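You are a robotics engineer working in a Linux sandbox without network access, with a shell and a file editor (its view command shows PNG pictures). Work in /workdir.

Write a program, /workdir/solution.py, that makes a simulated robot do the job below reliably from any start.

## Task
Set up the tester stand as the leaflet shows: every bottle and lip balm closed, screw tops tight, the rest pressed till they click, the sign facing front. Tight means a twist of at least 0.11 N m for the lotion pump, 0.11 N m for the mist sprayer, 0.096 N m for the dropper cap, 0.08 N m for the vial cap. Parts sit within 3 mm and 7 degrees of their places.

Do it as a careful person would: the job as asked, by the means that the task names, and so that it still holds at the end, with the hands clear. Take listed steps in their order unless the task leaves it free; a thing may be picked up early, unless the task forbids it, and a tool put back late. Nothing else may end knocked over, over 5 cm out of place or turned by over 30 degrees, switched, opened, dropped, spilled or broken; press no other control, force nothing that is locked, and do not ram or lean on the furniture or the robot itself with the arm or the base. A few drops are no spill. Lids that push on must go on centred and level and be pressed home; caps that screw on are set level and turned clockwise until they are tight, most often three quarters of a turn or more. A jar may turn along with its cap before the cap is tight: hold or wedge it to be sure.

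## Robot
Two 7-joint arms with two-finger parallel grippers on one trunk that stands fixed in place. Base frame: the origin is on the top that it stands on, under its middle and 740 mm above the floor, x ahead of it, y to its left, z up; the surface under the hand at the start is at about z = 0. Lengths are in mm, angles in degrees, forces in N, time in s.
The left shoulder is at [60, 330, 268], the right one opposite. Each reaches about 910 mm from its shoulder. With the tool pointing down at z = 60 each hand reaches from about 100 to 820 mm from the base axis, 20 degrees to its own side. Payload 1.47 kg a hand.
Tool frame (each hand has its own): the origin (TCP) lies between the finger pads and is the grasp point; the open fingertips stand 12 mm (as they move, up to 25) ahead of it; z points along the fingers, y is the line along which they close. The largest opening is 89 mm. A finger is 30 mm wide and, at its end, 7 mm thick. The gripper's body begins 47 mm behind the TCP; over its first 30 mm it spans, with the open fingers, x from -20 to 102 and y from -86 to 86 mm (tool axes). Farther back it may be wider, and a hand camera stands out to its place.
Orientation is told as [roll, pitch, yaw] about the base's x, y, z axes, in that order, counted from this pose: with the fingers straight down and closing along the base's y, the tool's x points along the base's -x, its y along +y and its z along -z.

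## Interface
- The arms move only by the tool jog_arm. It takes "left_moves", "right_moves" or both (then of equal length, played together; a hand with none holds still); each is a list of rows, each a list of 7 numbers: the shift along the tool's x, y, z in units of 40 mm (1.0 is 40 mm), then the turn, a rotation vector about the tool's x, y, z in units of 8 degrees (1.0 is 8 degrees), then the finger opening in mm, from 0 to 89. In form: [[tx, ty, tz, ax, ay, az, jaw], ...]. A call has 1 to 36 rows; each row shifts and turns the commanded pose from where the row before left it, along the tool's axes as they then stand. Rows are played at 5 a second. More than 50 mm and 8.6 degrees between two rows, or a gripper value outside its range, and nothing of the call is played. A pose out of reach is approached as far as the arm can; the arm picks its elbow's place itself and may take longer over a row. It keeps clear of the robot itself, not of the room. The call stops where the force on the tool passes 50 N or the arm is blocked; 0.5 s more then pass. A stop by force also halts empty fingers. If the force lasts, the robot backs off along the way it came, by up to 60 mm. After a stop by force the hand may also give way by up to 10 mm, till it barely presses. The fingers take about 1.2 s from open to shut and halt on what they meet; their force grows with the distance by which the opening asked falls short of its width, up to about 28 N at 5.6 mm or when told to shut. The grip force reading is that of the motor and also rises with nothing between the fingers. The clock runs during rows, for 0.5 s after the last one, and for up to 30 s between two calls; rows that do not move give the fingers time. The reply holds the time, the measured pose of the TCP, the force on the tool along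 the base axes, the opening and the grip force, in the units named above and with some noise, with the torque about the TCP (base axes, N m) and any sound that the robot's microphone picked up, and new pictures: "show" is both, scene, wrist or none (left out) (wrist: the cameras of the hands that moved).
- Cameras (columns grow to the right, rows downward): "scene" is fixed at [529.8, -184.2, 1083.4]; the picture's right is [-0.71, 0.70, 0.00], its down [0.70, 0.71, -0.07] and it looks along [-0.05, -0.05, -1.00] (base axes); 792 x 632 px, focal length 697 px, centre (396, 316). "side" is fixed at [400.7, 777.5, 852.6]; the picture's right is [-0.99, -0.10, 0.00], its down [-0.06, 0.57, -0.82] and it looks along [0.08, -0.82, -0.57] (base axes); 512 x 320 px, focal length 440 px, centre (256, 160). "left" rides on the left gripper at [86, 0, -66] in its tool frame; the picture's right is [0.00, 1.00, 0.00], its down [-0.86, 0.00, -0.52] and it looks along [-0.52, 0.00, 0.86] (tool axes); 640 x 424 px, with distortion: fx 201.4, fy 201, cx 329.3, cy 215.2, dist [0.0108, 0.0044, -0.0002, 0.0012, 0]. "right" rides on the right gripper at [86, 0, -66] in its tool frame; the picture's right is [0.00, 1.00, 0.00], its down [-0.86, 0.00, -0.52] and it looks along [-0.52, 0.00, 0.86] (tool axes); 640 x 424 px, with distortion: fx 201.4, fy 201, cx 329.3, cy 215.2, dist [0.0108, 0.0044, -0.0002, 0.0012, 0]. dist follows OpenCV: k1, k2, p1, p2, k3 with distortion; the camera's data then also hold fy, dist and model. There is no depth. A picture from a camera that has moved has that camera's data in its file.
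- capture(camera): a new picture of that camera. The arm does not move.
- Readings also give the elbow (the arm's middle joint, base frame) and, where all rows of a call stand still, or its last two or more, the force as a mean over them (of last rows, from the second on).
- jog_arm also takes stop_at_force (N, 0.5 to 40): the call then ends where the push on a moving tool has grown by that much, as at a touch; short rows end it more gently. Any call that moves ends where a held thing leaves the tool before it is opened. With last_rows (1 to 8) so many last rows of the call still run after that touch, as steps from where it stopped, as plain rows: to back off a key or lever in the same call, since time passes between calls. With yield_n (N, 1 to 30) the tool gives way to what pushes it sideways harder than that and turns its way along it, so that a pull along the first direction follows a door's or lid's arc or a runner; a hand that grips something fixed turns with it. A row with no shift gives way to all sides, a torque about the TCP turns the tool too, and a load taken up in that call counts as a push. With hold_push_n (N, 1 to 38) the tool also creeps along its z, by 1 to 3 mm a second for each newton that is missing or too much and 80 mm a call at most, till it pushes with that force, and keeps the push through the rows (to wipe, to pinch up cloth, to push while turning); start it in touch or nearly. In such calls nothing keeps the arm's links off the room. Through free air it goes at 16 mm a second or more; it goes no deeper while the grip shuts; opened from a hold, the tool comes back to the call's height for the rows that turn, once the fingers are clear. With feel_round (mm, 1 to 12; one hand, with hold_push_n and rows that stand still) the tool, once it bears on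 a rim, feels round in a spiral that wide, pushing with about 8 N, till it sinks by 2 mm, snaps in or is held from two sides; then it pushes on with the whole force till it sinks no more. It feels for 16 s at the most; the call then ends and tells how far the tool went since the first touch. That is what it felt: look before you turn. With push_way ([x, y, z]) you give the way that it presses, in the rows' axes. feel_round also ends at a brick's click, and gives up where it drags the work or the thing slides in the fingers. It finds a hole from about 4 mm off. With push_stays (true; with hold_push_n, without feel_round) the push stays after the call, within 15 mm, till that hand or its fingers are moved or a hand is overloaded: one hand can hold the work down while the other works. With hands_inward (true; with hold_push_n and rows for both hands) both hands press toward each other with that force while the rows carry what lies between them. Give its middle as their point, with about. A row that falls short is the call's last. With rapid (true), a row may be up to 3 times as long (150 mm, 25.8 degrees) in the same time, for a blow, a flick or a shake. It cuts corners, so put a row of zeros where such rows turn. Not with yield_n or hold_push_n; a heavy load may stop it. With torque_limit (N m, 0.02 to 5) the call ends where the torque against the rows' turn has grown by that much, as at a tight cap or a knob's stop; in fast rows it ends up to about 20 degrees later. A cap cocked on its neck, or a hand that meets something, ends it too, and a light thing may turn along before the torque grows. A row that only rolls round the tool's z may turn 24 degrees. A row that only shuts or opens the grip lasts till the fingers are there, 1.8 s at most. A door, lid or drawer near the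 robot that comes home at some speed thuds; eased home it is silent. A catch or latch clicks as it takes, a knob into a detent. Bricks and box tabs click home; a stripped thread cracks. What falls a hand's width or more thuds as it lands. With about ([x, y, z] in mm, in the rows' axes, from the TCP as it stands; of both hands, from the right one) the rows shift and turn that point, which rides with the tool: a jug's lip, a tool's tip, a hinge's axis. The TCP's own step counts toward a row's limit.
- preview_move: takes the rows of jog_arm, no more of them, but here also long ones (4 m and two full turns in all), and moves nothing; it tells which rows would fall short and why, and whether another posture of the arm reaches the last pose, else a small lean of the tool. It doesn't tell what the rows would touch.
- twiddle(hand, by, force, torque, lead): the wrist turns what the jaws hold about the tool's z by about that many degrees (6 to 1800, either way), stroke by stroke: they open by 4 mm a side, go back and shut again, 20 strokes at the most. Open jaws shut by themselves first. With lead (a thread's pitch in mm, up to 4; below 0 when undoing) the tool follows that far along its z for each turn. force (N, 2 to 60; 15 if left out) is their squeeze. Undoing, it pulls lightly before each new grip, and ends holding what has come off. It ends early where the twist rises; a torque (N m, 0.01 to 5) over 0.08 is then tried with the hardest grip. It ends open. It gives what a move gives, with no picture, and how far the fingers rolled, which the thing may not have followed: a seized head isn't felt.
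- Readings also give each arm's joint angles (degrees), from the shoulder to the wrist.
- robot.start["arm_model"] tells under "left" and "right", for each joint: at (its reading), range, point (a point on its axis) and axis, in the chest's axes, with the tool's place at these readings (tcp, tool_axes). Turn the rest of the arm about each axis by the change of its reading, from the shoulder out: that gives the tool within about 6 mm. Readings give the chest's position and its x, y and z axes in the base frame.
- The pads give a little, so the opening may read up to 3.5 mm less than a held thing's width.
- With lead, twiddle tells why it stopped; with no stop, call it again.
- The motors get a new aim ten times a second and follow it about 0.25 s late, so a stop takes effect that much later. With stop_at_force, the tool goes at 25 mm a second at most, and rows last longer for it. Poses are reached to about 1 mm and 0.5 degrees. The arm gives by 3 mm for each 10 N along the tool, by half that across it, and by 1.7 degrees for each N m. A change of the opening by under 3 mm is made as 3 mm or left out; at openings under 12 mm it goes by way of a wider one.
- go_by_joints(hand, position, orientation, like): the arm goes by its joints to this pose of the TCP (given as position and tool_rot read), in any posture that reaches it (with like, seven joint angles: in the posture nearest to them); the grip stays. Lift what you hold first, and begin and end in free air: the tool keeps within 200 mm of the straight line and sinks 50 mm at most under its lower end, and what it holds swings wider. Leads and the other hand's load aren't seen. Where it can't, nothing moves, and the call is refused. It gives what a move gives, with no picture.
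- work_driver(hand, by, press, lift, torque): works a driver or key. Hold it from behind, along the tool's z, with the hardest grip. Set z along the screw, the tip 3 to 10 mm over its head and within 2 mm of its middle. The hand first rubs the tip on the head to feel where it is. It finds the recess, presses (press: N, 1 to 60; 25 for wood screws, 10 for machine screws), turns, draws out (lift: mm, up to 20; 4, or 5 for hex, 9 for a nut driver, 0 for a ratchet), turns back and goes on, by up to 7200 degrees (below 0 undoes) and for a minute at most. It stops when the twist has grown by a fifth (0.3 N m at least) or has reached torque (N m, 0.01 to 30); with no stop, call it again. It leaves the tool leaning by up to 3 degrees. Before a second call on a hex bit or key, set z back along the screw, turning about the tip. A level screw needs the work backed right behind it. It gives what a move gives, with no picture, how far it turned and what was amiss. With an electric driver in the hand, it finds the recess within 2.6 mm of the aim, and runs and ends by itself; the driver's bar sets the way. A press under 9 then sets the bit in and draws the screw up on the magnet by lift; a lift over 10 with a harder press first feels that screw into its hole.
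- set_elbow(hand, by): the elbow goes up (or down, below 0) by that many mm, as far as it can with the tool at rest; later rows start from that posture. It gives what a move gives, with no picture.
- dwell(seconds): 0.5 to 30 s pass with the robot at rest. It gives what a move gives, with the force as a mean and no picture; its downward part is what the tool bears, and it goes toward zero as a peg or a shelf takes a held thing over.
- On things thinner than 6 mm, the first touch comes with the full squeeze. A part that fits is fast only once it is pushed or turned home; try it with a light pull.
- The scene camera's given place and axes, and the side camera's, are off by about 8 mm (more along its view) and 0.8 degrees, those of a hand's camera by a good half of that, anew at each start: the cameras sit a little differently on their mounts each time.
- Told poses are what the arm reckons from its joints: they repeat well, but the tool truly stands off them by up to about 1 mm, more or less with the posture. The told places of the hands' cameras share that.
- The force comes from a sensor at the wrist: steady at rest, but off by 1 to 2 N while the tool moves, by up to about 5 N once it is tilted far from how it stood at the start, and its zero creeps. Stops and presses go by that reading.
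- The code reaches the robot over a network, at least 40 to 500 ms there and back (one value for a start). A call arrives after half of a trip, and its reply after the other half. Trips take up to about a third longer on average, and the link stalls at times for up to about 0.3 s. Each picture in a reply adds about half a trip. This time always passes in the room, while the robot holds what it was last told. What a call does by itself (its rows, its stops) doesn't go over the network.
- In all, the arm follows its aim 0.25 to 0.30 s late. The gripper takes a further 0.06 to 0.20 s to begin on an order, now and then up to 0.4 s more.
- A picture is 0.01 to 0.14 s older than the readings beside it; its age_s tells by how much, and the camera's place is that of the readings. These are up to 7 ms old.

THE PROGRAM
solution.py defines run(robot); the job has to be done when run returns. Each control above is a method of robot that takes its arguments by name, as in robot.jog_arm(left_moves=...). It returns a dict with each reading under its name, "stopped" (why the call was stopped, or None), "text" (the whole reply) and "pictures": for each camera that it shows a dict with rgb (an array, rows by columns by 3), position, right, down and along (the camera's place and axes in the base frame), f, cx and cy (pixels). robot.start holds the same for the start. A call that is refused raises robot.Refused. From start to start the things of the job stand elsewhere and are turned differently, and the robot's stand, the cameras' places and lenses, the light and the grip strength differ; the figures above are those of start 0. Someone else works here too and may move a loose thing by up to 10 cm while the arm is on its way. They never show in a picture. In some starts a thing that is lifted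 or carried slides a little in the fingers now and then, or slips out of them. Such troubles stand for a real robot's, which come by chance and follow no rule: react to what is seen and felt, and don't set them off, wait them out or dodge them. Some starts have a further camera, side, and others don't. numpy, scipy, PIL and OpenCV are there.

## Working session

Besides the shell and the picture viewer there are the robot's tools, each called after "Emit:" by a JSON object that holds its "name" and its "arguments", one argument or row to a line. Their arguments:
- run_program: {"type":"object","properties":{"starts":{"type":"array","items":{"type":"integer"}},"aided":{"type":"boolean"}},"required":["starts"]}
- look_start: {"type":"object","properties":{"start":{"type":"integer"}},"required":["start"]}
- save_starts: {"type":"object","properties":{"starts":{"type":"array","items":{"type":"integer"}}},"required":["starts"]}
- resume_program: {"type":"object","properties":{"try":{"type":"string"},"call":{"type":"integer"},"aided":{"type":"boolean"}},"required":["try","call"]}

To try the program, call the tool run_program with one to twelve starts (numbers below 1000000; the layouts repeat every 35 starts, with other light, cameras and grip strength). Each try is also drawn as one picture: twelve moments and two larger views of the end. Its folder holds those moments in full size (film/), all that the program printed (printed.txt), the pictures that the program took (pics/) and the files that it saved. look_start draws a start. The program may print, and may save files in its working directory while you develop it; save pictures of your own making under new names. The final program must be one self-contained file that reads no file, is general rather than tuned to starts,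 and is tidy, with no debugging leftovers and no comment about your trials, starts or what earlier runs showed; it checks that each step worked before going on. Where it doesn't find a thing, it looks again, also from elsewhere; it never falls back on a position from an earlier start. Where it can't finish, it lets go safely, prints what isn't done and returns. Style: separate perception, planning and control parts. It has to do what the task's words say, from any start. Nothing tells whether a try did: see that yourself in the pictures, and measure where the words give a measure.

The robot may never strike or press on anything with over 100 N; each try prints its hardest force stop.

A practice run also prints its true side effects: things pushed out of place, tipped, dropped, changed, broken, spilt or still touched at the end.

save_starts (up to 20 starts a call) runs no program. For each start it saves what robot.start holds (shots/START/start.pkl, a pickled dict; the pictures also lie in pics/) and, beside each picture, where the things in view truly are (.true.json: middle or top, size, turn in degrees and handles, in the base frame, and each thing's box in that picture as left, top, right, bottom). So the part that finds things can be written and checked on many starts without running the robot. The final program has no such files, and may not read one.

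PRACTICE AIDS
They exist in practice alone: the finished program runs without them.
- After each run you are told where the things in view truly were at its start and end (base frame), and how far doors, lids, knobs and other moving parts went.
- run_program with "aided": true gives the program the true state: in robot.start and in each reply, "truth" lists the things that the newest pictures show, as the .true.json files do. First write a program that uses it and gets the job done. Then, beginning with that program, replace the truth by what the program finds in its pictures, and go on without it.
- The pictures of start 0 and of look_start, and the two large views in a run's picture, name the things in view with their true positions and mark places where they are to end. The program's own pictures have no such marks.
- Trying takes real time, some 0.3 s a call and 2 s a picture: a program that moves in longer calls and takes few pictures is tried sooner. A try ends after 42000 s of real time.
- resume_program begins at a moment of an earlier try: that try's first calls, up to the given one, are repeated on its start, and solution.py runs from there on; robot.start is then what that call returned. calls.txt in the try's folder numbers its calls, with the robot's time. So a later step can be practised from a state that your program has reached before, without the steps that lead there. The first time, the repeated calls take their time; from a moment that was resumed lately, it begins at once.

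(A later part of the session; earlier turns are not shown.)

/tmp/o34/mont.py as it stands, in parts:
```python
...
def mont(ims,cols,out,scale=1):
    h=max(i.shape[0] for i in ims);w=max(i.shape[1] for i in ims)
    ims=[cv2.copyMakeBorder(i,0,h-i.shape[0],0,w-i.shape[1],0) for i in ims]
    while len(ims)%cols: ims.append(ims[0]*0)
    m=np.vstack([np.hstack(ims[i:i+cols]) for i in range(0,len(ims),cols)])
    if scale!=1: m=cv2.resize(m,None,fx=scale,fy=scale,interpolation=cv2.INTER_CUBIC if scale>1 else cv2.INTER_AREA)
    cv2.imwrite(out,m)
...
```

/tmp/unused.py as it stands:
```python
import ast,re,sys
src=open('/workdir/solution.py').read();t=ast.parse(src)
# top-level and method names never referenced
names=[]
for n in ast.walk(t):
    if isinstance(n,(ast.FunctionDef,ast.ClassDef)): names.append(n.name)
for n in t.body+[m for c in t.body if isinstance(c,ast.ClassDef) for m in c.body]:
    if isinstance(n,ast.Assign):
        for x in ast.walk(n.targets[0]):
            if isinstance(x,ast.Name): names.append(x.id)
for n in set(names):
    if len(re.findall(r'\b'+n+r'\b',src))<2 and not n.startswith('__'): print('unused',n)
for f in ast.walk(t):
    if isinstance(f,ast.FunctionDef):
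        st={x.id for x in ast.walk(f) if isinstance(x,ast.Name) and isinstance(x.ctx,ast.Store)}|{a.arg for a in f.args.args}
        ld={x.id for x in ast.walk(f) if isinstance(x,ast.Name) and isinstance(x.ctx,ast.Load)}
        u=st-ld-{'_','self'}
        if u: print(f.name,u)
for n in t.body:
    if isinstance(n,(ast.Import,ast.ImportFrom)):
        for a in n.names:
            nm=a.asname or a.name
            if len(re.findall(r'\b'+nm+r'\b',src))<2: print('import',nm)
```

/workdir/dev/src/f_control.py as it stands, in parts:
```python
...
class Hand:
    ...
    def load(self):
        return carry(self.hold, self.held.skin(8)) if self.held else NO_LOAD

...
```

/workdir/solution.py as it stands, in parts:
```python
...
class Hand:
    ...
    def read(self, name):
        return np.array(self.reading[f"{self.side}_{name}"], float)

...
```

```bash
cd /workdir/dev; cut -c1-175 ../runs/037_start44/out.txt | tail -50; cat resume.txt
```

```text
#3 pic right
#4 1968s R go_by_j dq2 q[-30,-13,15,141,6,52,39]  p[428.7,-419.6,165.5] r[-1,-1,123] F[-0.9,0.7,0.7] M[-0.150,-0.160,0.030] w55.7 g0 
#5 1970s R go_by_j dq2 q[-35,-17,16,145,12,50,108]  p[412.9,-435.5,165.3] r[0,-5,45] F[-0.3,0.4,0.3] M[-0.110,-0.070,0.020] w55.7 g0 
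#6 pic right
LOCATE sign set() [ -0.2 119.5 105.6] [-0.3  0.7  0.2] h33 t1
PLAN sign 2.4 right span4 [ -0.3   1.4 110. ] (-180, 0, 22, 2.0) (-180, 0, 22, 0.5)
#7 1974s R jog1  p[412.9,-435.9,165.4] r[0,-5,45] F[-0.6,0.6,0.5] M[-0.120,-0.130,0.010] w21.5 g0 
#8 1977s R go_by_j dq2 q[-37,-19,21,131,8,67,25]  p[431.6,-416.7,250.4] r[-0,0,135] F[-0.8,0.8,0.7] M[-0.160,-0.150,0.030] w21.5 g0 
#9 pic right
SIGHT sign 1.00 1.00 n64 d0.54 [-0.2  0.4  0. ]
#10 1983s R jog4 {'stop_at_force': 10.0} p[430.1,-415.7,144.5] r[-0,-0,135] F[-0.9,0.8,0.7] M[-0.160,-0.150,0.030] w21.5 g0 
#11 pic right
SIGHT sign 0.92 0.87 n106 d0.52 [-0. -0.  0.]
#12 1985s R jog4 {'stop_at_force': 4.0} p[430.7,-416.1,129.8] r[0,0,135] F[-0.6,0.8,0.2] M[-0.150,-0.100,0.020] w21.5 g0 
#13 1987s R jog4 {'stop_at_force': 4.0} p[430.9,-416.9,117.9] r[-0,-0,135] F[-0.7,0.3,0.8] M[-0.080,-0.120,0.040] w21.5 g0 
#14 1989s R jog1  p[430.9,-416.8,117.7] r[-0,-0,135] F[-0.5,0.5,0.6] M[-0.100,-0.130,0.050] w4.1 g26 
#15 1991s R jog5  p[430.0,-416.1,250.3] r[-0,0,135] F[-0.5,0.6,0.1] M[-0.130,-0.090,0.030] w4.1 g26 
#16 pic right
HOLD 0.92 n77 d0.69 [-0.   0.4  0. ] 0.3
#17 1993s R go_by_j dq1 q[-40,-14,30,122,8,71,32]  p[472.5,-374.5,275.4] r[-0,0,135] F[-0.7,0.9,0.1] M[-0.170,-0.120,0.030] w4.1 g25 
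#18 pic right
HOLD 0.93 n72 d0.95 [ 0.  -0.2 -0.3] 0.0
#19 1998s R jog4 {'stop_at_force': 10.0} p[498.5,-399.8,180.4] r[0,0,135] F[-0.5,0.6,0.2] M[-0.130,-0.110,0.030] w4.1 g26 
#20 pic right
#21 2003s R jog3 {'stop_at_force': 10.0} p[446.5,-350.1,180.1] r[0,-0,136] F[-0.7,1.1,0.0] M[-0.200,-0.140,0.030] w4.1 g26 
#22 pic right
HOLD 0.92 n111 d0.92 [-0.   0.  -0.4] 0.0
WAYUP False
STAND 0.80 [ 0.6  0.5 -0. ]
#23 2006s R jog2 {'stop_at_force': 10.0} p[467.7,-380.7,173.4] r[1,0,134] F[-0.6,0.8,0.0] M[-0.160,-0.110,0.030] w4.1 g26 
#24 2010s R jog22 {'stop_at_force': 7.0} p[468.2,-380.6,166.6] r[0,0,135] F[-0.5,0.7,1.1] M[-0.100,-0.030,0.040] w4.1 g26 STOP13 touch
SQUARE 7.7 [-0.8 -1.1  7.7]
#25 2011s R jog1  p[466.8,-380.3,178.3] r[0,-0,135] F[-0.8,0.6,0.0] M[-0.120,-0.140,0.030] w4.1 g26 
#26 2012s R jog1  p[475.3,-374.0,178.3] r[0,-4,135] F[-0.3,0.5,0.3] M[-0.100,-0.080,0.040] w4.1 g25 
#27 2015s R jog13 {'stop_at_force': 4.0} p[474.7,-375.3,165.2] r[0,-4,135] F[-0.3,1.1,0.1] M[-0.130,-0.160,0.060] w4.1 g26 
#28 2018s R jog7 {'stop_at_force': 6.0} p[480.3,-381.8,165.1] r[0,-5,135] F[-2.0,3.7,1.0] M[0.190,0.000,0.070] w4.1 g26 
#29 2021s R jog12 {'stop_at_force': 5.0} p[474.6,-374.3,155.2] r[0,0,135] F[-2.6,2.5,0.5] M[0.030,0.130,0.010] w4.1 g26 
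TIP 0.0 -3.0 -0.4 False [-1.3 -0.1  4.8] [-1.3  0.1  4.4]
#30 2024s R jog9 {'stop_at_force': 6.0} p[474.3,-374.7,150.4] r[0,0,135] F[-0.9,0.9,1.0] M[-0.120,-0.110,0.020] w4.1 g25 STOP9 touch
INSERT sign gap -0.2 foot 33.1 [ 1.2 -1.2]
#31 2026s R jog8  p[473.7,-373.8,150.5] r[0,1,135] F[-0.8,1.0,0.7] M[-0.180,-0.130,0.030] w8.1 g0 
#32 2030s R jog11  p[473.7,-373.7,182.3] r[0,1,135] F[-0.6,0.8,0.5] M[-0.150,-0.110,0.020] w8.1 g0 
#33 2031s R jog1  p[473.6,-373.6,182.1] r[0,1,135] F[-0.5,0.8,0.3] M[-0.150,-0.090,0.020] w22.0 g0 
#34 2033s R jog4  p[473.8,-374.1,275.8] r[0,1,135] F[-0.8,0.9,0.5] M[-0.170,-0.140,0.010] w22.0 g0 
#35 pic right
SEATED sign 0.97 n63 d1.14 [ 0.7 -0.  -0. ] [-0.5 60.  34. ]
LEAN 0.0
#36 2035s R go_by_j dq4 q[-38,-22,20,128,3,64,25]  p[451.9,-451.2,299.2] r[0,10,135] F[-0.4,0.8,-0.1] M[-0.180,-0.100,0.010] w22.0 g0 
The stand is set up.
CPU 4 WALL 120 calls 36
036_start44 959
```

```bash
cd /workdir/dev; rm -f resume.txt; cp -r src old/src_038; python build.py final; python /tmp/unused.py; awk 'length>120' ../solution.py | wc -l; grep -c "DEBUG\|harness\|open(" ../solution.py; python -c "import ast;ast.parse(open('/workdir/solution.py').read())"
```

```text
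3275 lines
0
0
```

Emit:
{"name": "run_program", "arguments": {
  "starts": [47,49,50,51,53,54,55,56,57,59]
}}

```text
start 47: the program ran to its end; ended at 2192 s after 1088 calls; force stops 0; side effects: none; picture: runs/038_start47/film.png
truly, at the start (base frame, mm): lotion bottle middle [590.0, -527.0, 53.0], turned 135.0 degrees; mist bottle middle [640.0, -576.0, 48.0], turned 135.0 degrees; serum bottle middle [682.0, -619.0, 40.0], turned 135.0 degrees; scent vial middle [573.0, -186.0, 40.0], turned -8.0 degrees; lip balm tube middle [748.0, -581.0, 38.0], turned 149.0 degrees; lip balm tube middle [662.0, -522.0, 38.0], turned -160.0 degrees; lip balm tube middle [810.0, -517.0, 38.0], turned 145.0 degrees; lip balm tube middle [711.0, -690.0, 8.0], turned -135.0 degrees; header sign middle [431.0, -417.0, 63.0], turned 135.0 degrees; lotion pump middle [140.0, -142.0, 14.0], turned -56.0 degrees; wide clear cover middle [347.0, -22.0, 22.0], turned -40.0 degrees; mist sprayer middle [274.0, -218.0, 60.0], turned 135.0 degrees; slim clear cover middle [368.0, -113.0, 19.0], turned -129.0 degrees; dropper cap middle [302.0, -246.0, 20.0], turned -36.0 degrees; roller insert middle [269.0, -296.0, 9.0], turned -149.0 degrees; vial cap middle [467.0, -118.0, 19.0], turned -78.0 degrees
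truly, at the end (base frame, mm): lotion bottle middle [569.0, -409.0, 79.0], turned 132.0 degrees; mist bottle middle [521.0, -360.0, 74.0], turned 134.0 degrees; serum bottle middle [476.0, -316.0, 66.0], turned 101.0 degrees; scent vial middle [435.0, -275.0, 66.0], turned -36.0 degrees; lip balm tube middle [612.0, -365.0, 46.0], turned 9.0 degrees; lip balm tube middle [569.0, -324.0, 46.0], turned -120.0 degrees; lip balm tube middle [527.0, -281.0, 46.0], turned -2.0 degrees; lip balm tube middle [484.0, -238.0, 46.0], turned -159.0 degrees; header sign middle [474.0, -376.0, 89.0], turned 135.0 degrees; lotion pump middle [569.0, -409.0, 97.0], turned 105.0 degrees; wide clear cover middle [569.0, -409.0, 141.0], turned -111.0 degrees; mist sprayer middle [521.0, -360.0, 92.0], turned 170.0 degrees; slim clear cover middle [521.0, -360.0, 131.0], turned 59.0 degrees; dropper cap middle [476.0, -316.0, 85.0], turned 7.0 degrees; roller insert middle [435.0, -275.0, 101.0], turned 115.0 degrees; vial cap middle [435.0, -275.0, 101.0], turned 97.0 degrees
Trouble: the green tube slipped out of the fingers.
The stand is set up.

start 49: the program ran to its end; ended at 1918 s after 963 calls; force stops 0; side effects: none; picture: runs/038_start49/film.png
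truly, at the start (base frame, mm): lotion bottle middle [555.0, -491.0, 53.0], turned 135.0 degrees; mist bottle middle [613.0, -548.0, 48.0], turned -104.0 degrees; serum bottle middle [676.0, -592.0, 40.0], turned -59.0 degrees; scent vial middle [709.0, -471.0, 40.0], turned 127.0 degrees; lip balm tube middle [683.0, -307.0, 38.0], turned -66.0 degrees; lip balm tube middle [649.0, -421.0, 38.0], turned -175.0 degrees; lip balm tube middle [769.0, -539.0, 30.0], turned 23.0 degrees; lip balm tube middle [625.0, -654.0, 30.0], turned 50.0 degrees; header sign middle [396.0, -382.0, 63.0], turned 135.0 degrees; lotion pump middle [317.0, 2.0, 22.0], turned -163.0 degrees; wide clear cover middle [262.0, 11.0, 14.0], turned -40.0 degrees; mist sprayer middle [239.0, -182.0, 60.0], turned 135.0 degrees; slim clear cover middle [337.0, -136.0, 19.0], turned 142.0 degrees; dropper cap middle [106.0, -139.0, 12.0], turned -68.0 degrees; roller insert middle [390.0, -7.0, 16.0], turned 135.0 degrees; vial cap middle [303.0, -72.0, 19.0], turned -5.0 degrees
truly, at the end (base frame, mm): lotion bottle middle [534.0, -373.0, 79.0], turned 130.0 degrees; mist bottle middle [486.0, -325.0, 74.0], turned -21.0 degrees; serum bottle middle [440.0, -280.0, 66.0], turned -4.0 degrees; scent vial middle [399.0, -239.0, 66.0], turned 88.0 degrees; lip balm tube middle [576.0, -329.0, 46.0], turned -87.0 degrees; lip balm tube middle [533.0, -287.0, 46.0], turned 174.0 degrees; lip balm tube middle [491.0, -245.0, 46.0], turned -66.0 degrees; lip balm tube middle [449.0, -203.0, 46.0], turned 70.0 degrees; header sign middle [439.0, -340.0, 89.0], turned 135.0 degrees; lotion pump middle [534.0, -373.0, 97.0], turned 103.0 degrees; wide clear cover middle [534.0, -373.0, 141.0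], turned -90.0 degrees; mist sprayer middle [486.0, -325.0, 92.0], turned 129.0 degrees; slim clear cover middle [486.0, -325.0, 131.0], turned 92.0 degrees; dropper cap middle [440.0, -280.0, 85.0], turned 102.0 degrees; roller insert middle [399.0, -239.0, 101.0], turned 105.0 degrees; vial cap middle [399.0, -239.0, 101.0], turned 79.0 degrees
The stand is set up.

start 50: the program ran to its end; ended at 1983 s after 1049 calls; force stops 0; side effects: none; picture: runs/038_start50/film.png
truly, at the start (base frame, mm): lotion bottle middle [592.0, -508.0, 53.0], turned -86.0 degrees; mist bottle middle [640.0, -576.0, 48.0], turned 135.0 degrees; serum bottle middle [683.0, -618.0, 40.0], turned 135.0 degrees; scent vial middle [664.0, -430.0, 40.0], turned -89.0 degrees; lip balm tube middle [670.0, -678.0, 38.0], turned -138.0 degrees; lip balm tube middle [788.0, -530.0, 38.0], turned -54.0 degrees; lip balm tube middle [783.0, -590.0, 30.0], turned 83.0 degrees; lip balm tube middle [531.0, -561.0, 30.0], turned 126.0 degrees; header sign middle [432.0, -417.0, 63.0], turned 135.0 degrees; lotion pump middle [292.0, -264.0, 22.0], turned 87.0 degrees; wide clear cover middle [328.0, -192.0, 22.0], turned 170.0 degrees; mist sprayer middle [274.0, -218.0, 60.0], turned 135.0 degrees; slim clear cover middle [138.0, -266.0, 11.0], turned -138.0 degrees; dropper cap middle [272.0, -27.0, 12.0], turned -139.0 degrees; roller insert middle [136.0, -171.0, 8.0], turned 52.0 degrees; vial cap middle [159.0, -127.0, 11.0], turned 76.0 degrees
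truly, at the end (base frame, mm): lotion bottle middle [571.0, -409.0, 79.0], turned -116.0 degrees; mist bottle middle [522.0, -362.0, 74.0], turned 113.0 degrees; serum bottle middle [477.0, -317.0, 66.0], turned 165.0 degrees; scent vial middle [437.0, -275.0, 66.0], turned -159.0 degrees; lip balm tube middle [612.0, -366.0, 46.0], turned 85.0 degrees; lip balm tube middle [570.0, -323.0, 46.0], turned -176.0 degrees; lip balm tube middle [527.0, -281.0, 46.0], turned -45.0 degrees; lip balm tube middle [484.0, -238.0, 46.0], turned 167.0 degrees; header sign middle [475.0, -376.0, 89.0], turned 135.0 degrees; lotion pump middle [571.0, -409.0, 97.0], turned 65.0 degrees; wide clear cover middle [571.0, -409.0, 141.0], turned 158.0 degrees; mist sprayer middle [522.0, -362.0, 92.0], turned -150.0 degrees; slim clear cover middle [522.0, -362.0, 131.0], turned 118.0 degrees; dropper cap middle [477.0, -317.0, 85.0], turned 71.0 degrees; roller insert middle [437.0, -275.0, 101.0], turned 55.0 degrees; vial cap middle [437.0, -275.0, 101.0], turned 64.0 degrees
Trouble: the vial cap is held upside down.
The stand is set up.

start 51: the program ran to its end; ended at 1570 s after 973 calls; force stops 0; side effects: none; picture: runs/038_start51/film.png
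truly, at the start (base frame, mm): lotion bottle middle [591.0, -527.0, 53.0], turned 135.0 degrees; mist bottle middle [640.0, -576.0, 48.0], turned 135.0 degrees; serum bottle middle [703.0, -621.0, 40.0], turned -153.0 degrees; scent vial middle [789.0, -490.0, 40.0], turned -164.0 degrees; lip balm tube middle [769.0, -384.0, 38.0], turned -127.0 degrees; lip balm tube middle [753.0, -445.0, 38.0], turned -43.0 degrees; lip balm tube middle [590.0, -621.0, 30.0], turned 34.0 degrees; lip balm tube middle [693.0, -479.0, 38.0], turned 6.0 degrees; header sign middle [432.0, -417.0, 63.0], turned 135.0 degrees; lotion pump middle [480.0, -116.0, 22.0], turned -159.0 degrees; wide clear cover middle [217.0, -268.0, 14.0], turned 47.0 degrees; mist sprayer middle [274.0, -218.0, 60.0], turned 135.0 degrees; slim clear cover middle [261.0, -58.0, 14.0], turned 161.0 degrees; dropper cap middle [266.0, -286.0, 12.0], turned -138.0 degrees; roller insert middle [409.0, -108.0, 15.0], turned -68.0 degrees; vial cap middle [374.0, -57.0, 19.0], turned 75.0 degrees
truly, at the end (base frame, mm): lotion bottle middle [569.0, -409.0, 79.0], turned 128.0 degrees; mist bottle middle [522.0, -361.0, 74.0], turned 122.0 degrees; serum bottle middle [477.0, -316.0, 66.0], turned -164.0 degrees; scent vial middle [436.0, -276.0, 66.0], turned -115.0 degrees; lip balm tube middle [612.0, -366.0, 46.0], turned 142.0 degrees; lip balm tube middle [569.0, -323.0, 46.0], turned -104.0 degrees; lip balm tube middle [527.0, -281.0, 46.0], turned 61.0 degrees; lip balm tube middle [485.0, -239.0, 46.0], turned 6.0 degrees; header sign middle [475.0, -376.0, 89.0], turned 135.0 degrees; lotion pump middle [569.0, -409.0, 97.0], turned 79.0 degrees; wide clear cover middle [569.0, -409.0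, 141.0], turned 146.0 degrees; mist sprayer middle [522.0, -361.0, 92.0], turned -169.0 degrees; slim clear cover middle [522.0, -361.0, 131.0], turned 60.0 degrees; dropper cap middle [477.0, -316.0, 85.0], turned 58.0 degrees; roller insert middle [436.0, -276.0, 101.0], turned 57.0 degrees; vial cap middle [436.0, -276.0, 101.0], turned 72.0 degrees
The stand is set up.

start 53: the program ran to its end; ended at 1901 s after 1075 calls; force stops 0; side effects: none; picture: runs/038_start53/film.png
truly, at the start (base frame, mm): lotion bottle middle [572.0, -529.0, 53.0], turned 23.0 degrees; mist bottle middle [640.0, -576.0, 48.0], turned 135.0 degrees; serum bottle middle [724.0, -689.0, 14.0], turned -139.0 degrees; scent vial middle [744.0, -341.0, 40.0], turned -42.0 degrees; lip balm tube middle [746.0, -408.0, 38.0], turned -126.0 degrees; lip balm tube middle [657.0, -256.0, 38.0], turned 125.0 degrees; lip balm tube middle [586.0, -644.0, 8.0], turned -45.0 degrees; lip balm tube middle [707.0, -587.0, 38.0], turned -140.0 degrees; header sign middle [432.0, -417.0, 63.0], turned 135.0 degrees; lotion pump middle [452.0, -117.0, 22.0], turned 99.0 degrees; wide clear cover middle [216.0, -63.0, 14.0], turned 40.0 degrees; mist sprayer middle [274.0, -218.0, 60.0], turned 135.0 degrees; slim clear cover middle [402.0, -168.0, 19.0], turned -105.0 degrees; dropper cap middle [187.0, -146.0, 20.0], turned -71.0 degrees; roller insert middle [279.0, -321.0, 8.0], turned 151.0 degrees; vial cap middle [263.0, -24.0, 11.0], turned -38.0 degrees
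truly, at the end (base frame, mm): lotion bottle middle [570.0, -409.0, 79.0], turned 13.0 degrees; mist bottle middle [521.0, -361.0, 74.0], turned 111.0 degrees; serum bottle middle [476.0, -315.0, 66.0], turned 53.0 degrees; scent vial middle [436.0, -275.0, 66.0], turned -76.0 degrees; lip balm tube middle [612.0, -365.0, 46.0], turned 175.0 degrees; lip balm tube middle [569.0, -323.0, 46.0], turned -54.0 degrees; lip balm tube middle [527.0, -280.0, 46.0], turned 43.0 degrees; lip balm tube middle [484.0, -238.0, 46.0], turned -142.0 degrees; header sign middle [475.0, -375.0, 89.0], turned 135.0 degrees; lotion pump middle [570.0, -409.0, 97.0], turned 118.0 degrees; wide clear cover middle [570.0, -409.0, 141.0], turned -41.0 degrees; mist sprayer middle [521.0, -361.0, 92.0], turned 109.0 degrees; slim clear cover middle [521.0, -361.0, 131.0], turned 80.0 degrees; dropper cap middle [476.0, -315.0, 85.0], turned 64.0 degrees; roller insert middle [436.0, -275.0, 101.0], turned 22.0 degrees; vial cap middle [436.0, -275.0, 101.0], turned -114.0 degrees
The stand is set up.

start 54: the program ran to its end; ended at 3855 s after 2128 calls; force stops 0; side effects: none; picture: runs/038_start54/film.png
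truly, at the start (base frame, mm): lotion bottle middle [591.0, -527.0, 53.0], turned 135.0 degrees; mist bottle middle [666.0, -597.0, 48.0], turned -27.0 degrees; serum bottle middle [738.0, -684.0, 14.0], turned 46.0 degrees; scent vial middle [566.0, -191.0, 40.0], turned 130.0 degrees; lip balm tube middle [647.0, -706.0, 8.0], turned 136.0 degrees; lip balm tube middle [809.0, -512.0, 38.0], turned -96.0 degrees; lip balm tube middle [622.0, -253.0, 38.0], turned 87.0 degrees; lip balm tube middle [684.0, -358.0, 38.0], turned -112.0 degrees; header sign middle [432.0, -417.0, 63.0], turned 135.0 degrees; lotion pump middle [168.0, -100.0, 13.0], turned 149.0 degrees; wide clear cover middle [196.0, -248.0, 14.0], turned -108.0 degrees; mist sprayer middle [274.0, -218.0, 60.0], turned 135.0 degrees; slim clear cover middle [222.0, -283.0, 11.0], turned 102.0 degrees; dropper cap middle [323.0, 2.0, 12.0], turned 134.0 degrees; roller insert middle [256.0, -182.0, 15.0], turned -7.0 degrees; vial cap middle [316.0, -187.0, 19.0], turned 28.0 degrees
truly, at the end (base frame, mm): lotion bottle middle [570.0, -410.0, 79.0], turned 135.0 degrees; mist bottle middle [522.0, -362.0, 74.0], turned -72.0 degrees; serum bottle middle [476.0, -316.0, 66.0], turned 44.0 degrees; scent vial middle [436.0, -274.0, 66.0], turned 109.0 degrees; lip balm tube middle [611.0, -365.0, 46.0], turned 121.0 degrees; lip balm tube middle [569.0, -323.0, 46.0], turned 133.0 degrees; lip balm tube middle [527.0, -281.0, 46.0], turned 97.0 degrees; lip balm tube middle [484.0, -238.0, 46.0], turned -113.0 degrees; header sign middle [381.0, -443.0, 13.0], turned 140.0 degrees; lotion pump middle [570.0, -410.0, 97.0], turned 109.0 degrees; wide clear cover middle [570.0, -410.0, 141.0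], turned 5.0 degrees; mist sprayer middle [522.0, -362.0, 92.0], turned -178.0 degrees; slim clear cover middle [522.0, -362.0, 131.0], turned 83.0 degrees; dropper cap middle [476.0, -316.0, 85.0], turned 64.0 degrees; roller insert middle [417.0, -318.0, 57.0], turned -91.0 degrees; vial cap middle [316.0, -187.0, 19.0], turned 28.0 degrees
Trouble: the fingertips do not find the roller insert.
Trouble: the fingers closed to 0 mm where the roller insert should be.
Trouble: no way is found to bring the roller insert to its place.
Trouble: no way is found to bring the roller insert to its place.
Trouble: the roller insert is no longer as it was.
Trouble: no way is found to bring the roller insert to its place.
Trouble: no way is found to bring the roller insert to its place.
Trouble: no way is found to bring the roller insert to its place.
Trouble: the sign does not go into its place.
Trouble: the sign is not to be found.
Trouble: the sign is not to be found.
Trouble: the sign is not to be found.
Trouble: the sign is no longer as it was.
Trouble: the sign is not to be found.
Trouble: the sign is not to be found.
Trouble: the sign is not to be found.
Not done: roller insert, vial cap, sign.

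start 55: the program ran to its end; ended at 2137 s after 1230 calls; force stops 0; side effects: none; picture: runs/038_start55/film.png
truly, at the start (base frame, mm): lotion bottle middle [591.0, -527.0, 53.0], turned 135.0 degrees; mist bottle middle [638.0, -588.0, 48.0], turned 129.0 degrees; serum bottle middle [756.0, -676.0, 14.0], turned 45.0 degrees; scent vial middle [813.0, -440.0, 40.0], turned 7.0 degrees; lip balm tube middle [655.0, -498.0, 38.0], turned -39.0 degrees; lip balm tube middle [564.0, -209.0, 38.0], turned -97.0 degrees; lip balm tube middle [722.0, -582.0, 38.0], turned 144.0 degrees; lip balm tube middle [545.0, -579.0, 30.0], turned 95.0 degrees; header sign middle [432.0, -417.0, 63.0], turned 135.0 degrees; lotion pump middle [97.0, -192.0, 14.0], turned -24.0 degrees; wide clear cover middle [200.0, -247.0, 12.0], turned -47.0 degrees; mist sprayer middle [274.0, -218.0, 60.0], turned 135.0 degrees; slim clear cover middle [306.0, -251.0, 19.0], turned -44.0 degrees; dropper cap middle [236.0, -284.0, 12.0], turned -104.0 degrees; roller insert middle [248.0, -77.0, 8.0], turned 27.0 degrees; vial cap middle [346.0, -22.0, 19.0], turned -61.0 degrees
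truly, at the end (base frame, mm): lotion bottle middle [571.0, -409.0, 79.0], turned 140.0 degrees; mist bottle middle [523.0, -360.0, 74.0], turned 111.0 degrees; serum bottle middle [477.0, -316.0, 66.0], turned 19.0 degrees; scent vial middle [437.0, -274.0, 66.0], turned -160.0 degrees; lip balm tube middle [611.0, -364.0, 46.0], turned -9.0 degrees; lip balm tube middle [569.0, -322.0, 46.0], turned 73.0 degrees; lip balm tube middle [528.0, -280.0, 46.0], turned -176.0 degrees; lip balm tube middle [484.0, -238.0, 46.0], turned 125.0 degrees; header sign middle [475.0, -375.0, 89.0], turned 135.0 degrees; lotion pump middle [571.0, -409.0, 97.0], turned -146.0 degrees; wide clear cover middle [571.0, -409.0, 141.0], turned -102.0 degrees; mist sprayer middle [523.0, -360.0, 92.0], turned -178.0 degrees; slim clear cover middle [307.0, -251.0, 19.0], turned -38.0 degrees; dropper cap middle [477.0, -316.0, 85.0], turned 66.0 degrees; roller insert middle [437.0, -274.0, 101.0], turned 29.0 degrees; vial cap middle [437.0, -274.0, 101.0], turned 61.0 degrees
Trouble: the fingers did not get down to the slim cover (stopped in row 3 (right hand): the force on the tool changed by as much as was asked; the commanded pose now lies on the row's line, as far along as the tool got).
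Trouble: the fingers did not get down to the slim cover (stopped in row 3 (right hand): the force on the tool changed by as much as was asked; the commanded pose now lies on the row's line, as far along as the tool got).
Trouble: the fingers did not get down to the slim cover (stopped in row 4 (right hand): the force on the tool changed by as much as was asked; the commanded pose now lies on the row's line, as far along as the tool got).
Trouble: the fingers did not get down to the slim cover (stopped in row 3 (right hand): the force on the tool changed by as much as was asked; the commanded pose now lies on the row's line, as far along as the tool got).
Trouble: the fingers did not get down to the slim cover (stopped in row 3 (right hand): the force on the tool changed by as much as was asked; the commanded pose now lies on the row's line, as far along as the tool got).
Trouble: there is no room for the fingers at the slim cover.
Trouble: there is no room for the fingers at the slim cover.
Trouble: the fingers did not get down to the slim cover (stopped in row 3 (right hand): the force on the tool changed by as much as was asked; the commanded pose now lies on the row's line, as far along as the tool got).
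Not done: slim cover.

start 56: the program ran to its end; ended at 1881 s after 1001 calls; force stops 0; side effects: none; picture: runs/038_start56/film.png
truly, at the start (base frame, mm): lotion bottle middle [591.0, -527.0, 53.0], turned 135.0 degrees; mist bottle middle [640.0, -576.0, 48.0], turned 135.0 degrees; serum bottle middle [683.0, -618.0, 40.0], turned 135.0 degrees; scent vial middle [811.0, -447.0, 40.0], turned -85.0 degrees; lip balm tube middle [489.0, -519.0, 30.0], turned 85.0 degrees; lip balm tube middle [634.0, -240.0, 38.0], turned -100.0 degrees; lip balm tube middle [626.0, -283.0, 38.0], turned -40.0 degrees; lip balm tube middle [612.0, -672.0, 9.0], turned -39.0 degrees; header sign middle [432.0, -417.0, 63.0], turned 135.0 degrees; lotion pump middle [284.0, -119.0, 22.0], turned -150.0 degrees; wide clear cover middle [310.0, -297.0, 22.0], turned -160.0 degrees; mist sprayer middle [274.0, -218.0, 60.0], turned 135.0 degrees; slim clear cover middle [182.0, -95.0, 11.0], turned 179.0 degrees; dropper cap middle [382.0, -24.0, 20.0], turned 157.0 degrees; roller insert middle [239.0, -59.0, 8.0], turned -83.0 degrees; vial cap middle [309.0, -12.0, 15.0], turned 136.0 degrees
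truly, at the end (base frame, mm): lotion bottle middle [570.0, -408.0, 79.0], turned 127.0 degrees; mist bottle middle [522.0, -361.0, 74.0], turned 114.0 degrees; serum bottle middle [477.0, -315.0, 66.0], turned 168.0 degrees; scent vial middle [436.0, -275.0, 66.0], turned -155.0 degrees; lip balm tube middle [612.0, -365.0, 46.0], turned 145.0 degrees; lip balm tube middle [569.0, -322.0, 46.0], turned 59.0 degrees; lip balm tube middle [527.0, -280.0, 46.0], turned 50.0 degrees; lip balm tube middle [485.0, -238.0, 46.0], turned 40.0 degrees; header sign middle [475.0, -375.0, 89.0], turned 135.0 degrees; lotion pump middle [570.0, -408.0, 97.0], turned 130.0 degrees; wide clear cover middle [570.0, -408.0, 141.0], turned -171.0 degrees; mist sprayer middle [522.0, -361.0, 92.0], turned 143.0 degrees; slim clear cover middle [522.0, -361.0, 131.0], turned 70.0 degrees; dropper cap middle [477.0, -315.0, 85.0], turned -27.0 degrees; roller insert middle [436.0, -275.0, 101.0], turned 84.0 degrees; vial cap middle [436.0, -275.0, 101.0], turned 94.0 degrees
Trouble: the vial cap is held upside down.
The stand is set up.

start 57: the program ran to its end; ended at 1803 s after 982 calls; force stops 0; side effects: none; picture: runs/038_start57/film.png
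truly, at the start (base frame, mm): lotion bottle middle [565.0, -525.0, 53.0], turned -145.0 degrees; mist bottle middle [640.0, -576.0, 48.0], turned 135.0 degrees; serum bottle middle [683.0, -618.0, 40.0], turned 135.0 degrees; scent vial middle [726.0, -402.0, 40.0], turned 104.0 degrees; lip balm tube middle [720.0, -681.0, 8.0], turned -136.0 degrees; lip balm tube middle [772.0, -476.0, 38.0], turned 84.0 degrees; lip balm tube middle [779.0, -521.0, 38.0], turned -158.0 degrees; lip balm tube middle [695.0, -327.0, 38.0], turned 80.0 degrees; header sign middle [432.0, -417.0, 63.0], turned 135.0 degrees; lotion pump middle [392.0, -7.0, 22.0], turned 152.0 degrees; wide clear cover middle [269.0, -153.0, 22.0], turned -146.0 degrees; mist sprayer middle [274.0, -218.0, 60.0], turned 135.0 degrees; slim clear cover middle [191.0, -153.0, 19.0], turned -176.0 degrees; dropper cap middle [326.0, -109.0, 20.0], turned -68.0 degrees; roller insert middle [257.0, -22.0, 8.0], turned -15.0 degrees; vial cap middle [454.0, -52.0, 19.0], turned -137.0 degrees
truly, at the end (base frame, mm): lotion bottle middle [570.0, -409.0, 79.0], turned -140.0 degrees; mist bottle middle [522.0, -361.0, 74.0], turned 122.0 degrees; serum bottle middle [477.0, -315.0, 66.0], turned -19.0 degrees; scent vial middle [435.0, -274.0, 66.0], turned 71.0 degrees; lip balm tube middle [611.0, -365.0, 46.0], turned 134.0 degrees; lip balm tube middle [569.0, -322.0, 46.0], turned -6.0 degrees; lip balm tube middle [527.0, -280.0, 46.0], turned 133.0 degrees; lip balm tube middle [484.0, -238.0, 46.0], turned 89.0 degrees; header sign middle [474.0, -375.0, 89.0], turned 135.0 degrees; lotion pump middle [570.0, -409.0, 97.0], turned 134.0 degrees; wide clear cover middle [570.0, -409.0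, 141.0], turned -86.0 degrees; mist sprayer middle [522.0, -361.0, 92.0], turned 165.0 degrees; slim clear cover middle [522.0, -361.0, 131.0], turned 83.0 degrees; dropper cap middle [477.0, -315.0, 85.0], turned -20.0 degrees; roller insert middle [435.0, -274.0, 101.0], turned 71.0 degrees; vial cap middle [435.0, -274.0, 101.0], turned 52.0 degrees
The stand is set up.

start 59: the program ran to its end; ended at 1667 s after 1002 calls; force stops 0; side effects: none; picture: runs/038_start59/film.png
truly, at the start (base frame, mm): lotion bottle middle [590.0, -527.0, 53.0], turned 135.0 degrees; mist bottle middle [622.0, -569.0, 48.0], turned -49.0 degrees; serum bottle middle [665.0, -624.0, 40.0], turned -30.0 degrees; scent vial middle [810.0, -531.0, 40.0], turned -13.0 degrees; lip balm tube middle [764.0, -401.0, 38.0], turned 75.0 degrees; lip balm tube middle [801.0, -431.0, 38.0], turned 145.0 degrees; lip balm tube middle [744.0, -438.0, 38.0], turned 145.0 degrees; lip balm tube middle [685.0, -295.0, 38.0], turned -111.0 degrees; header sign middle [431.0, -417.0, 63.0], turned 135.0 degrees; lotion pump middle [183.0, -112.0, 14.0], turned -29.0 degrees; wide clear cover middle [380.0, -100.0, 22.0], turned -20.0 degrees; mist sprayer middle [274.0, -218.0, 60.0], turned 135.0 degrees; slim clear cover middle [256.0, -306.0, 11.0], turned 157.0 degrees; dropper cap middle [433.0, -123.0, 20.0], turned -114.0 degrees; roller insert middle [270.0, -35.0, 8.0], turned -102.0 degrees; vial cap middle [212.0, -58.0, 11.0], turned 78.0 degrees
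truly, at the end (base frame, mm): lotion bottle middle [569.0, -409.0, 79.0], turned 118.0 degrees; mist bottle middle [522.0, -362.0, 74.0], turned 121.0 degrees; serum bottle middle [476.0, -315.0, 66.0], turned -30.0 degrees; scent vial middle [435.0, -274.0, 66.0], turned -102.0 degrees; lip balm tube middle [611.0, -365.0, 46.0], turned 5.0 degrees; lip balm tube middle [569.0, -323.0, 46.0], turned 34.0 degrees; lip balm tube middle [526.0, -280.0, 46.0], turned 94.0 degrees; lip balm tube middle [484.0, -237.0, 46.0], turned -131.0 degrees; header sign middle [474.0, -375.0, 89.0], turned 135.0 degrees; lotion pump middle [569.0, -409.0, 97.0], turned 119.0 degrees; wide clear cover middle [569.0, -409.0, 141.0], turned -57.0 degrees; mist sprayer middle [522.0, -362.0, 92.0], turned -5.0 degrees; slim clear cover middle [522.0, -362.0, 131.0], turned 30.0 degrees; dropper cap middle [476.0, -315.0, 85.0], turned -52.0 degrees; roller insert middle [435.0, -274.0, 101.0], turned 41.0 degrees; vial cap middle [435.0, -274.0, 101.0], turned 54.0 degrees
Trouble: the sign slipped out of the fingers.
The stand is set up.
```

```bash
cd /workdir/runs; ls 038_start54 038_start55; ls 038_start54/pics | wc -l; ls 038_start54/pics | head -8; head -5 038_start54/calls.txt; cat 038_start54/pics/$(ls 038_start54/pics | grep json | sed -n 20p) 2>/dev/null | head -30; df -h /workdir | tail -1
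```

```text
038_start54:
calls.txt
film
film.png
pics
printed.txt
solution.py

038_start55:
calls.txt
film
film.png
pics
printed.txt
solution.py
1332
000_left.json
000_left.png
000_right.json
000_right.png
000_scene.json
000_scene.png
000_side.json
000_side.png
1 4.8 s go_by_joints
2 5.1 s capture
3 7.0 s go_by_joints
4 7.3 s capture
5 9.5 s go_by_joints
{"position": [509.4, -558.0, 171.4], "right": [-0.3426, 0.9395, -0.0016], "down": [0.8079, 0.2954, 0.5099], "along": [0.4795, 0.1735, -0.8603], "f": 201.4, "cx": 329.3, "cy": 215.2, "fy": 201.0, "dist": [0.0108, 0.0044, -0.0002, 0.0012, 0], "model": "radial", "age_s": 0.084}/dev/vda        252G  9.0G   73G  12% /
```

View /workdir/runs/038_start54/film.png

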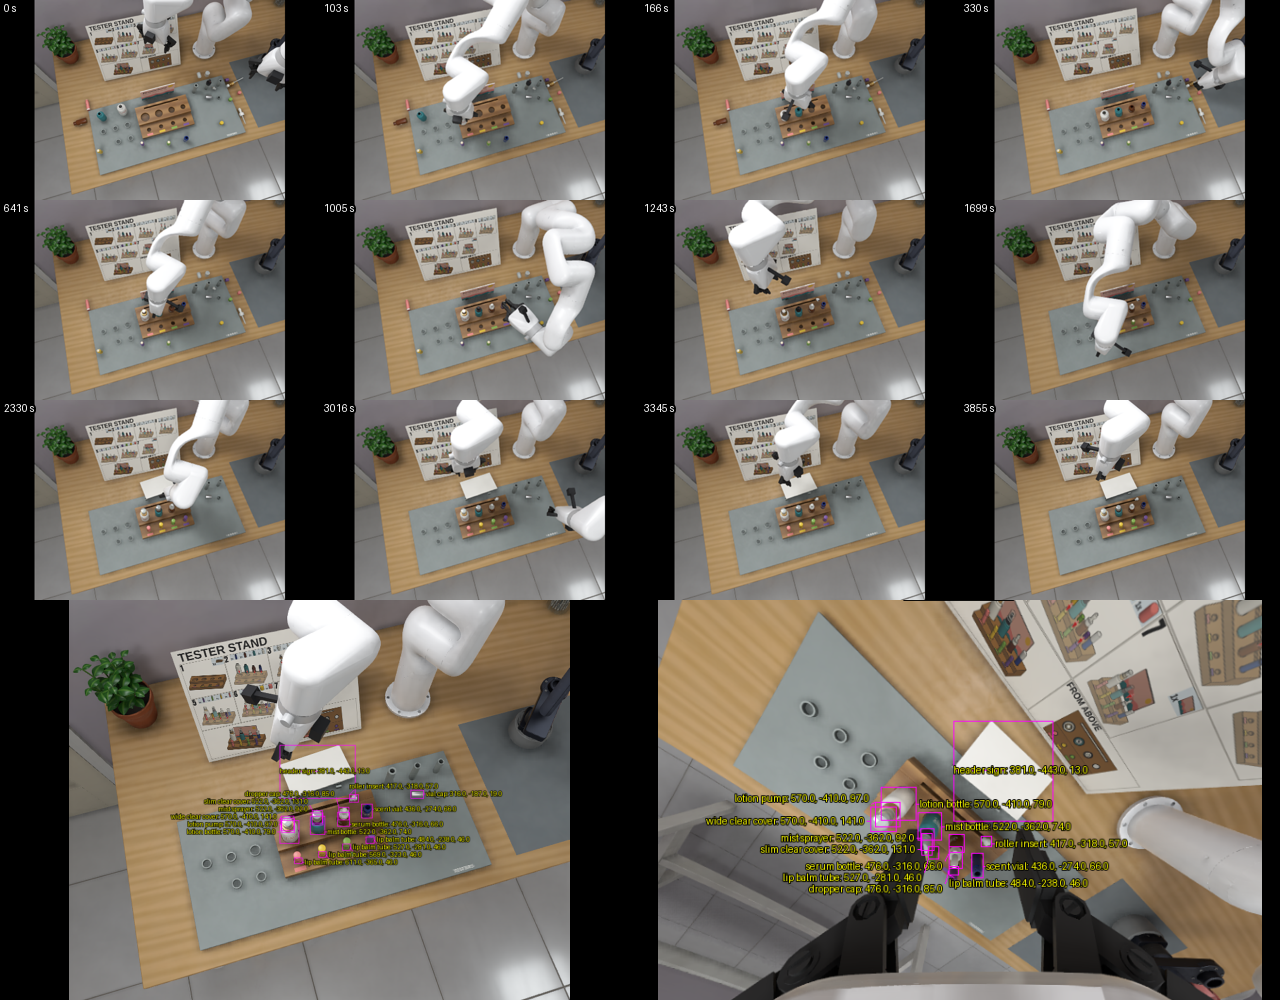

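```bash
cd /workdir/runs/038_start54; cat > /workdir/dev/fl.py <<'EOF'
"""Development only: lists the pictures of a final-build run with the call number, time and TCP (stand frame-ish)."""
import sys,glob,json,numpy as np
d=sorted(glob.glob(f'/workdir/runs/{sys.argv[1]}*'))[0]
calls=[l.split() for l in open(d+'/calls.txt')];caps=[c for c in calls if c[-1]=='capture']
fs=sorted(glob.glob(d+'/pics/*.json'),key=lambda x:int(x.split('/')[-1].split('_')[0]));fs=[f for f in fs if not f.split('/')[-1].startswith('000')]
t0,t1=float(sys.argv[2]),float(sys.argv[3])
for c,f in zip(caps,fs):
    if t0<=float(c[1])<=t1:
        j=json.load(open(f));r,dn,a=(np.array(j[k]) for k in('right','down','along'))
        x=-0.86*dn-0.52*a;z=-0.52*dn+0.86*a;tcp=np.array(j['position'])-86*x+66*z
        print(c[0],c[1],f.split('/')[-1][:-5],tcp.round(),'z',z.round(2),'x',x.round(2))
print(len(caps),len(fs))
EOF
python /workdir/dev/fl.py 038_start54 780 1120
```

```text
428 869.2 477_right [ 272. -122.   60.] z [-0.21 -0.79 -0.58] x [-0.15 -0.56  0.82]
430 871.6 479_right [ 283. -156.   82.] z [-0.37 -0.36 -0.86] x [-0.61 -0.61  0.52]
432 873.4 481_right [ 276. -149.   82.] z [-0.26 -0.45 -0.86] x [-0.43 -0.74  0.52]
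438 912.9 488_right [ 245. -178.  131.] z [ 0. -0. -1.] x [ 0.93 -0.38  0.  ]
440 917.1 490_right [ 244. -179.   63.] z [-0.   -0.01 -1.  ] x [ 0.93 -0.38 -0.  ]
445 924.1 495_right [ 245. -178.  131.] z [ 0.  0. -1.] x [ 0.93 -0.39  0.  ]
451 933.5 501_right [ 394. -168.   85.] z [-0. -0. -1.] x [-0.5   0.87 -0.  ]
459 950.0 509_right [ 390. -156.   78.] z [ 0.02  0.08 -1.  ] x [-0.26 -0.97 -0.08]
461 953.2 512_right [ 386. -158.   78.] z [-0.08  0.02 -1.  ] x [ 0.97 -0.26 -0.09]
463 956.3 514_right [ 388. -162.   77.] z [-0.02 -0.08 -1.  ] x [ 0.26  0.97 -0.09]
466 964.0 517_right [ 399. -150.   86.] z [-0.    0.   -1.01] x [0.7  0.72 0.  ]
468 966.4 519_right [ 397. -149.   63.] z [ 0.   -0.   -1.01] x [ 0.7   0.72 -0.  ]
473 973.1 524_right [ 398. -151.   86.] z [ 0.01  0.01 -1.  ] x [0.71 0.72 0.01]
477 980.2 528_right [ 442. -257.  164.] z [-0.35 -0.94 -0.  ] x [ 0.   -0.    1.01]
479 983.7 530_right [ 455. -222.  133.] z [-0.34 -0.94 -0.11] x [-0.04 -0.1   1.  ]
481 987.9 532_right [ 429. -288.  133.] z [-0.34 -0.94 -0.11] x [-0.04 -0.1   1.  ]
485 995.4 536_right [ 441. -254.  119.] z [-0.34 -0.94 -0.1 ] x [-0.04 -0.1   1.  ]
512 1037.0 564_right [ 443. -257.  164.] z [-0.34 -0.94 -0.11] x [-0.04 -0.1   1.  ]
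517 1044.0 569_right [ 435. -276.  164.] z [-0.   -0.   -1.01] x [ 0.17 -0.99  0.  ]
523 1057.0 575_right [ 498. -275.  161.] z [ 0.32 -0.   -0.95] x [ 0.95 -0.    0.32]
525 1060.2 578_right [ 397. -208.  161.] z [ 0.16 -0.29 -0.95] x [ 0.47 -0.82  0.33]
527 1062.7 580_right [ 401. -327.  162.] z [-0.   -0.32 -0.95] x [-0.   -0.95  0.32]
530 1068.8 583_left [ 413. -111.  156.] z [-0.14 -0.5  -0.86] x [-0.23 -0.83  0.52]
532 1071.9 585_left [358. -39. 156.] z [-0.45 -0.26 -0.86] x [-0.74 -0.43  0.52]
534 1073.9 587_left [ 224. -145.  156.] z [-0.45 -0.26 -0.86] x [-0.75 -0.43  0.52]
537 1079.2 590_right [ 736. -512.  187.] z [ 0.26 -0.45 -0.86] x [ 0.43 -0.75  0.52]
539 1082.1 592_right [ 656. -436.  161.] z [-0.29 -0.16 -0.95] x [-0.82 -0.47  0.33]
542 1087.5 595_right [ 566. -320.  161.] z [-0.33  0.   -0.95] x [-0.95 -0.    0.33]
544 1089.9 597_right [ 439. -247.  161.] z [-0.31 -0.09 -0.95] x [-0.92 -0.24  0.33]
546 1092.3 599_right [ 311. -203.  161.] z [-0.28 -0.16 -0.95] x [-0.82 -0.47  0.33]
550 1110.5 603_right [425.  -5.  79.] z [ 0.02 -0.08 -1.  ] x [-0.26  0.97 -0.09]
552 1113.6 605_right [428.  -0.  79.] z [ 0.08  0.02 -1.  ] x [-0.97 -0.26 -0.09]
662 662
```

```bash
cd /workdir/dev; cat mont.py; sed -n '473,522p' ../runs/038_start54/calls.txt | tr '\n' ';'; python - <<'EOF'
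import cv2,glob
from mont import mont
d='/workdir/runs/038_start54/pics/'
ims=[]
for n in (517,519,524,528,530,532,536,564,569):
    im=cv2.imread(d+f'{n}_right.png')[:,:,::-1].copy();im=im[130:400,200:460];im=cv2.resize(im,None,fx=1.7,fy=1.7,interpolation=cv2.INTER_CUBIC);cv2.putText(im,str(n),(5,20),0,0.7,(255,255,0),2);ims.append(im)
mont(ims,3,'/workdir/pics/m.png',1)
EOF
```

```text
import sys,cv2,numpy as np
def mont(ims,cols,out,scale=1):
    h=max(i.shape[0] for i in ims);w=max(i.shape[1] for i in ims)
    ims=[cv2.copyMakeBorder(i,0,h-i.shape[0],0,w-i.shape[1],0) for i in ims]
    while len(ims)%cols: ims.append(ims[0]*0)
    m=np.vstack([np.hstack(ims[i:i+cols]) for i in range(0,len(ims),cols)])
    if scale!=1: m=cv2.resize(m,None,fx=scale,fy=scale,interpolation=cv2.INTER_CUBIC if scale>1 else cv2.INTER_AREA)
    cv2.imwrite(out,m)
if __name__=='__main__':
    ims=[]
    for f in sys.argv[3:]:
        i=cv2.imread(f);cv2.putText(i,f.split('/')[-1][:-4],(4,14),0,.5,(0,0,255),1);ims.append(i)
    mont(ims,int(sys.argv[1]),'/workdir/pics/m.png',float(sys.argv[2]))
473 973.1 s capture;474 976.1 s go_by_joints;475 977.4 s go_by_joints;476 979.9 s go_by_joints;477 980.2 s capture;478 983.4 s jog_arm;479 983.7 s capture;480 987.6 s jog_arm;481 987.9 s capture;482 990.6 s jog_arm;483 991.8 s jog_arm;484 995.1 s jog_arm;485 995.4 s capture;486 996.9 s jog_arm;487 997.9 s jog_arm;488 1000.3 s jog_arm;489 1001.6 s jog_arm;490 1002.8 s jog_arm;491 1005.2 s jog_arm;492 1006.5 s jog_arm;493 1007.5 s jog_arm;494 1010.0 s jog_arm;495 1011.2 s jog_arm;496 1012.5 s jog_arm;497 1014.9 s jog_arm;498 1016.2 s jog_arm;499 1017.3 s jog_arm;500 1019.7 s jog_arm;501 1020.9 s jog_arm;502 1022.5 s jog_arm;503 1024.8 s jog_arm;504 1026.0 s jog_arm;505 1027.1 s jog_arm;506 1029.3 s jog_arm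;507 1030.5 s jog_arm;508 1031.6 s jog_arm;509 1033.9 s jog_arm;510 1035.4 s jog_arm;511 1036.7 s jog_arm;512 1037.0 s capture;513 1038.7 s jog_arm;514 1040.8 s go_by_joints;515 1042.0 s go_by_joints;516 1043.8 s jog_arm;517 1044.0 s capture;518 1046.3 s jog_arm;519 1051.0 s jog_arm;520 1052.2 s jog_arm;521 1054.1 s jog_arm;522 1056.6 s go_by_joints;
```

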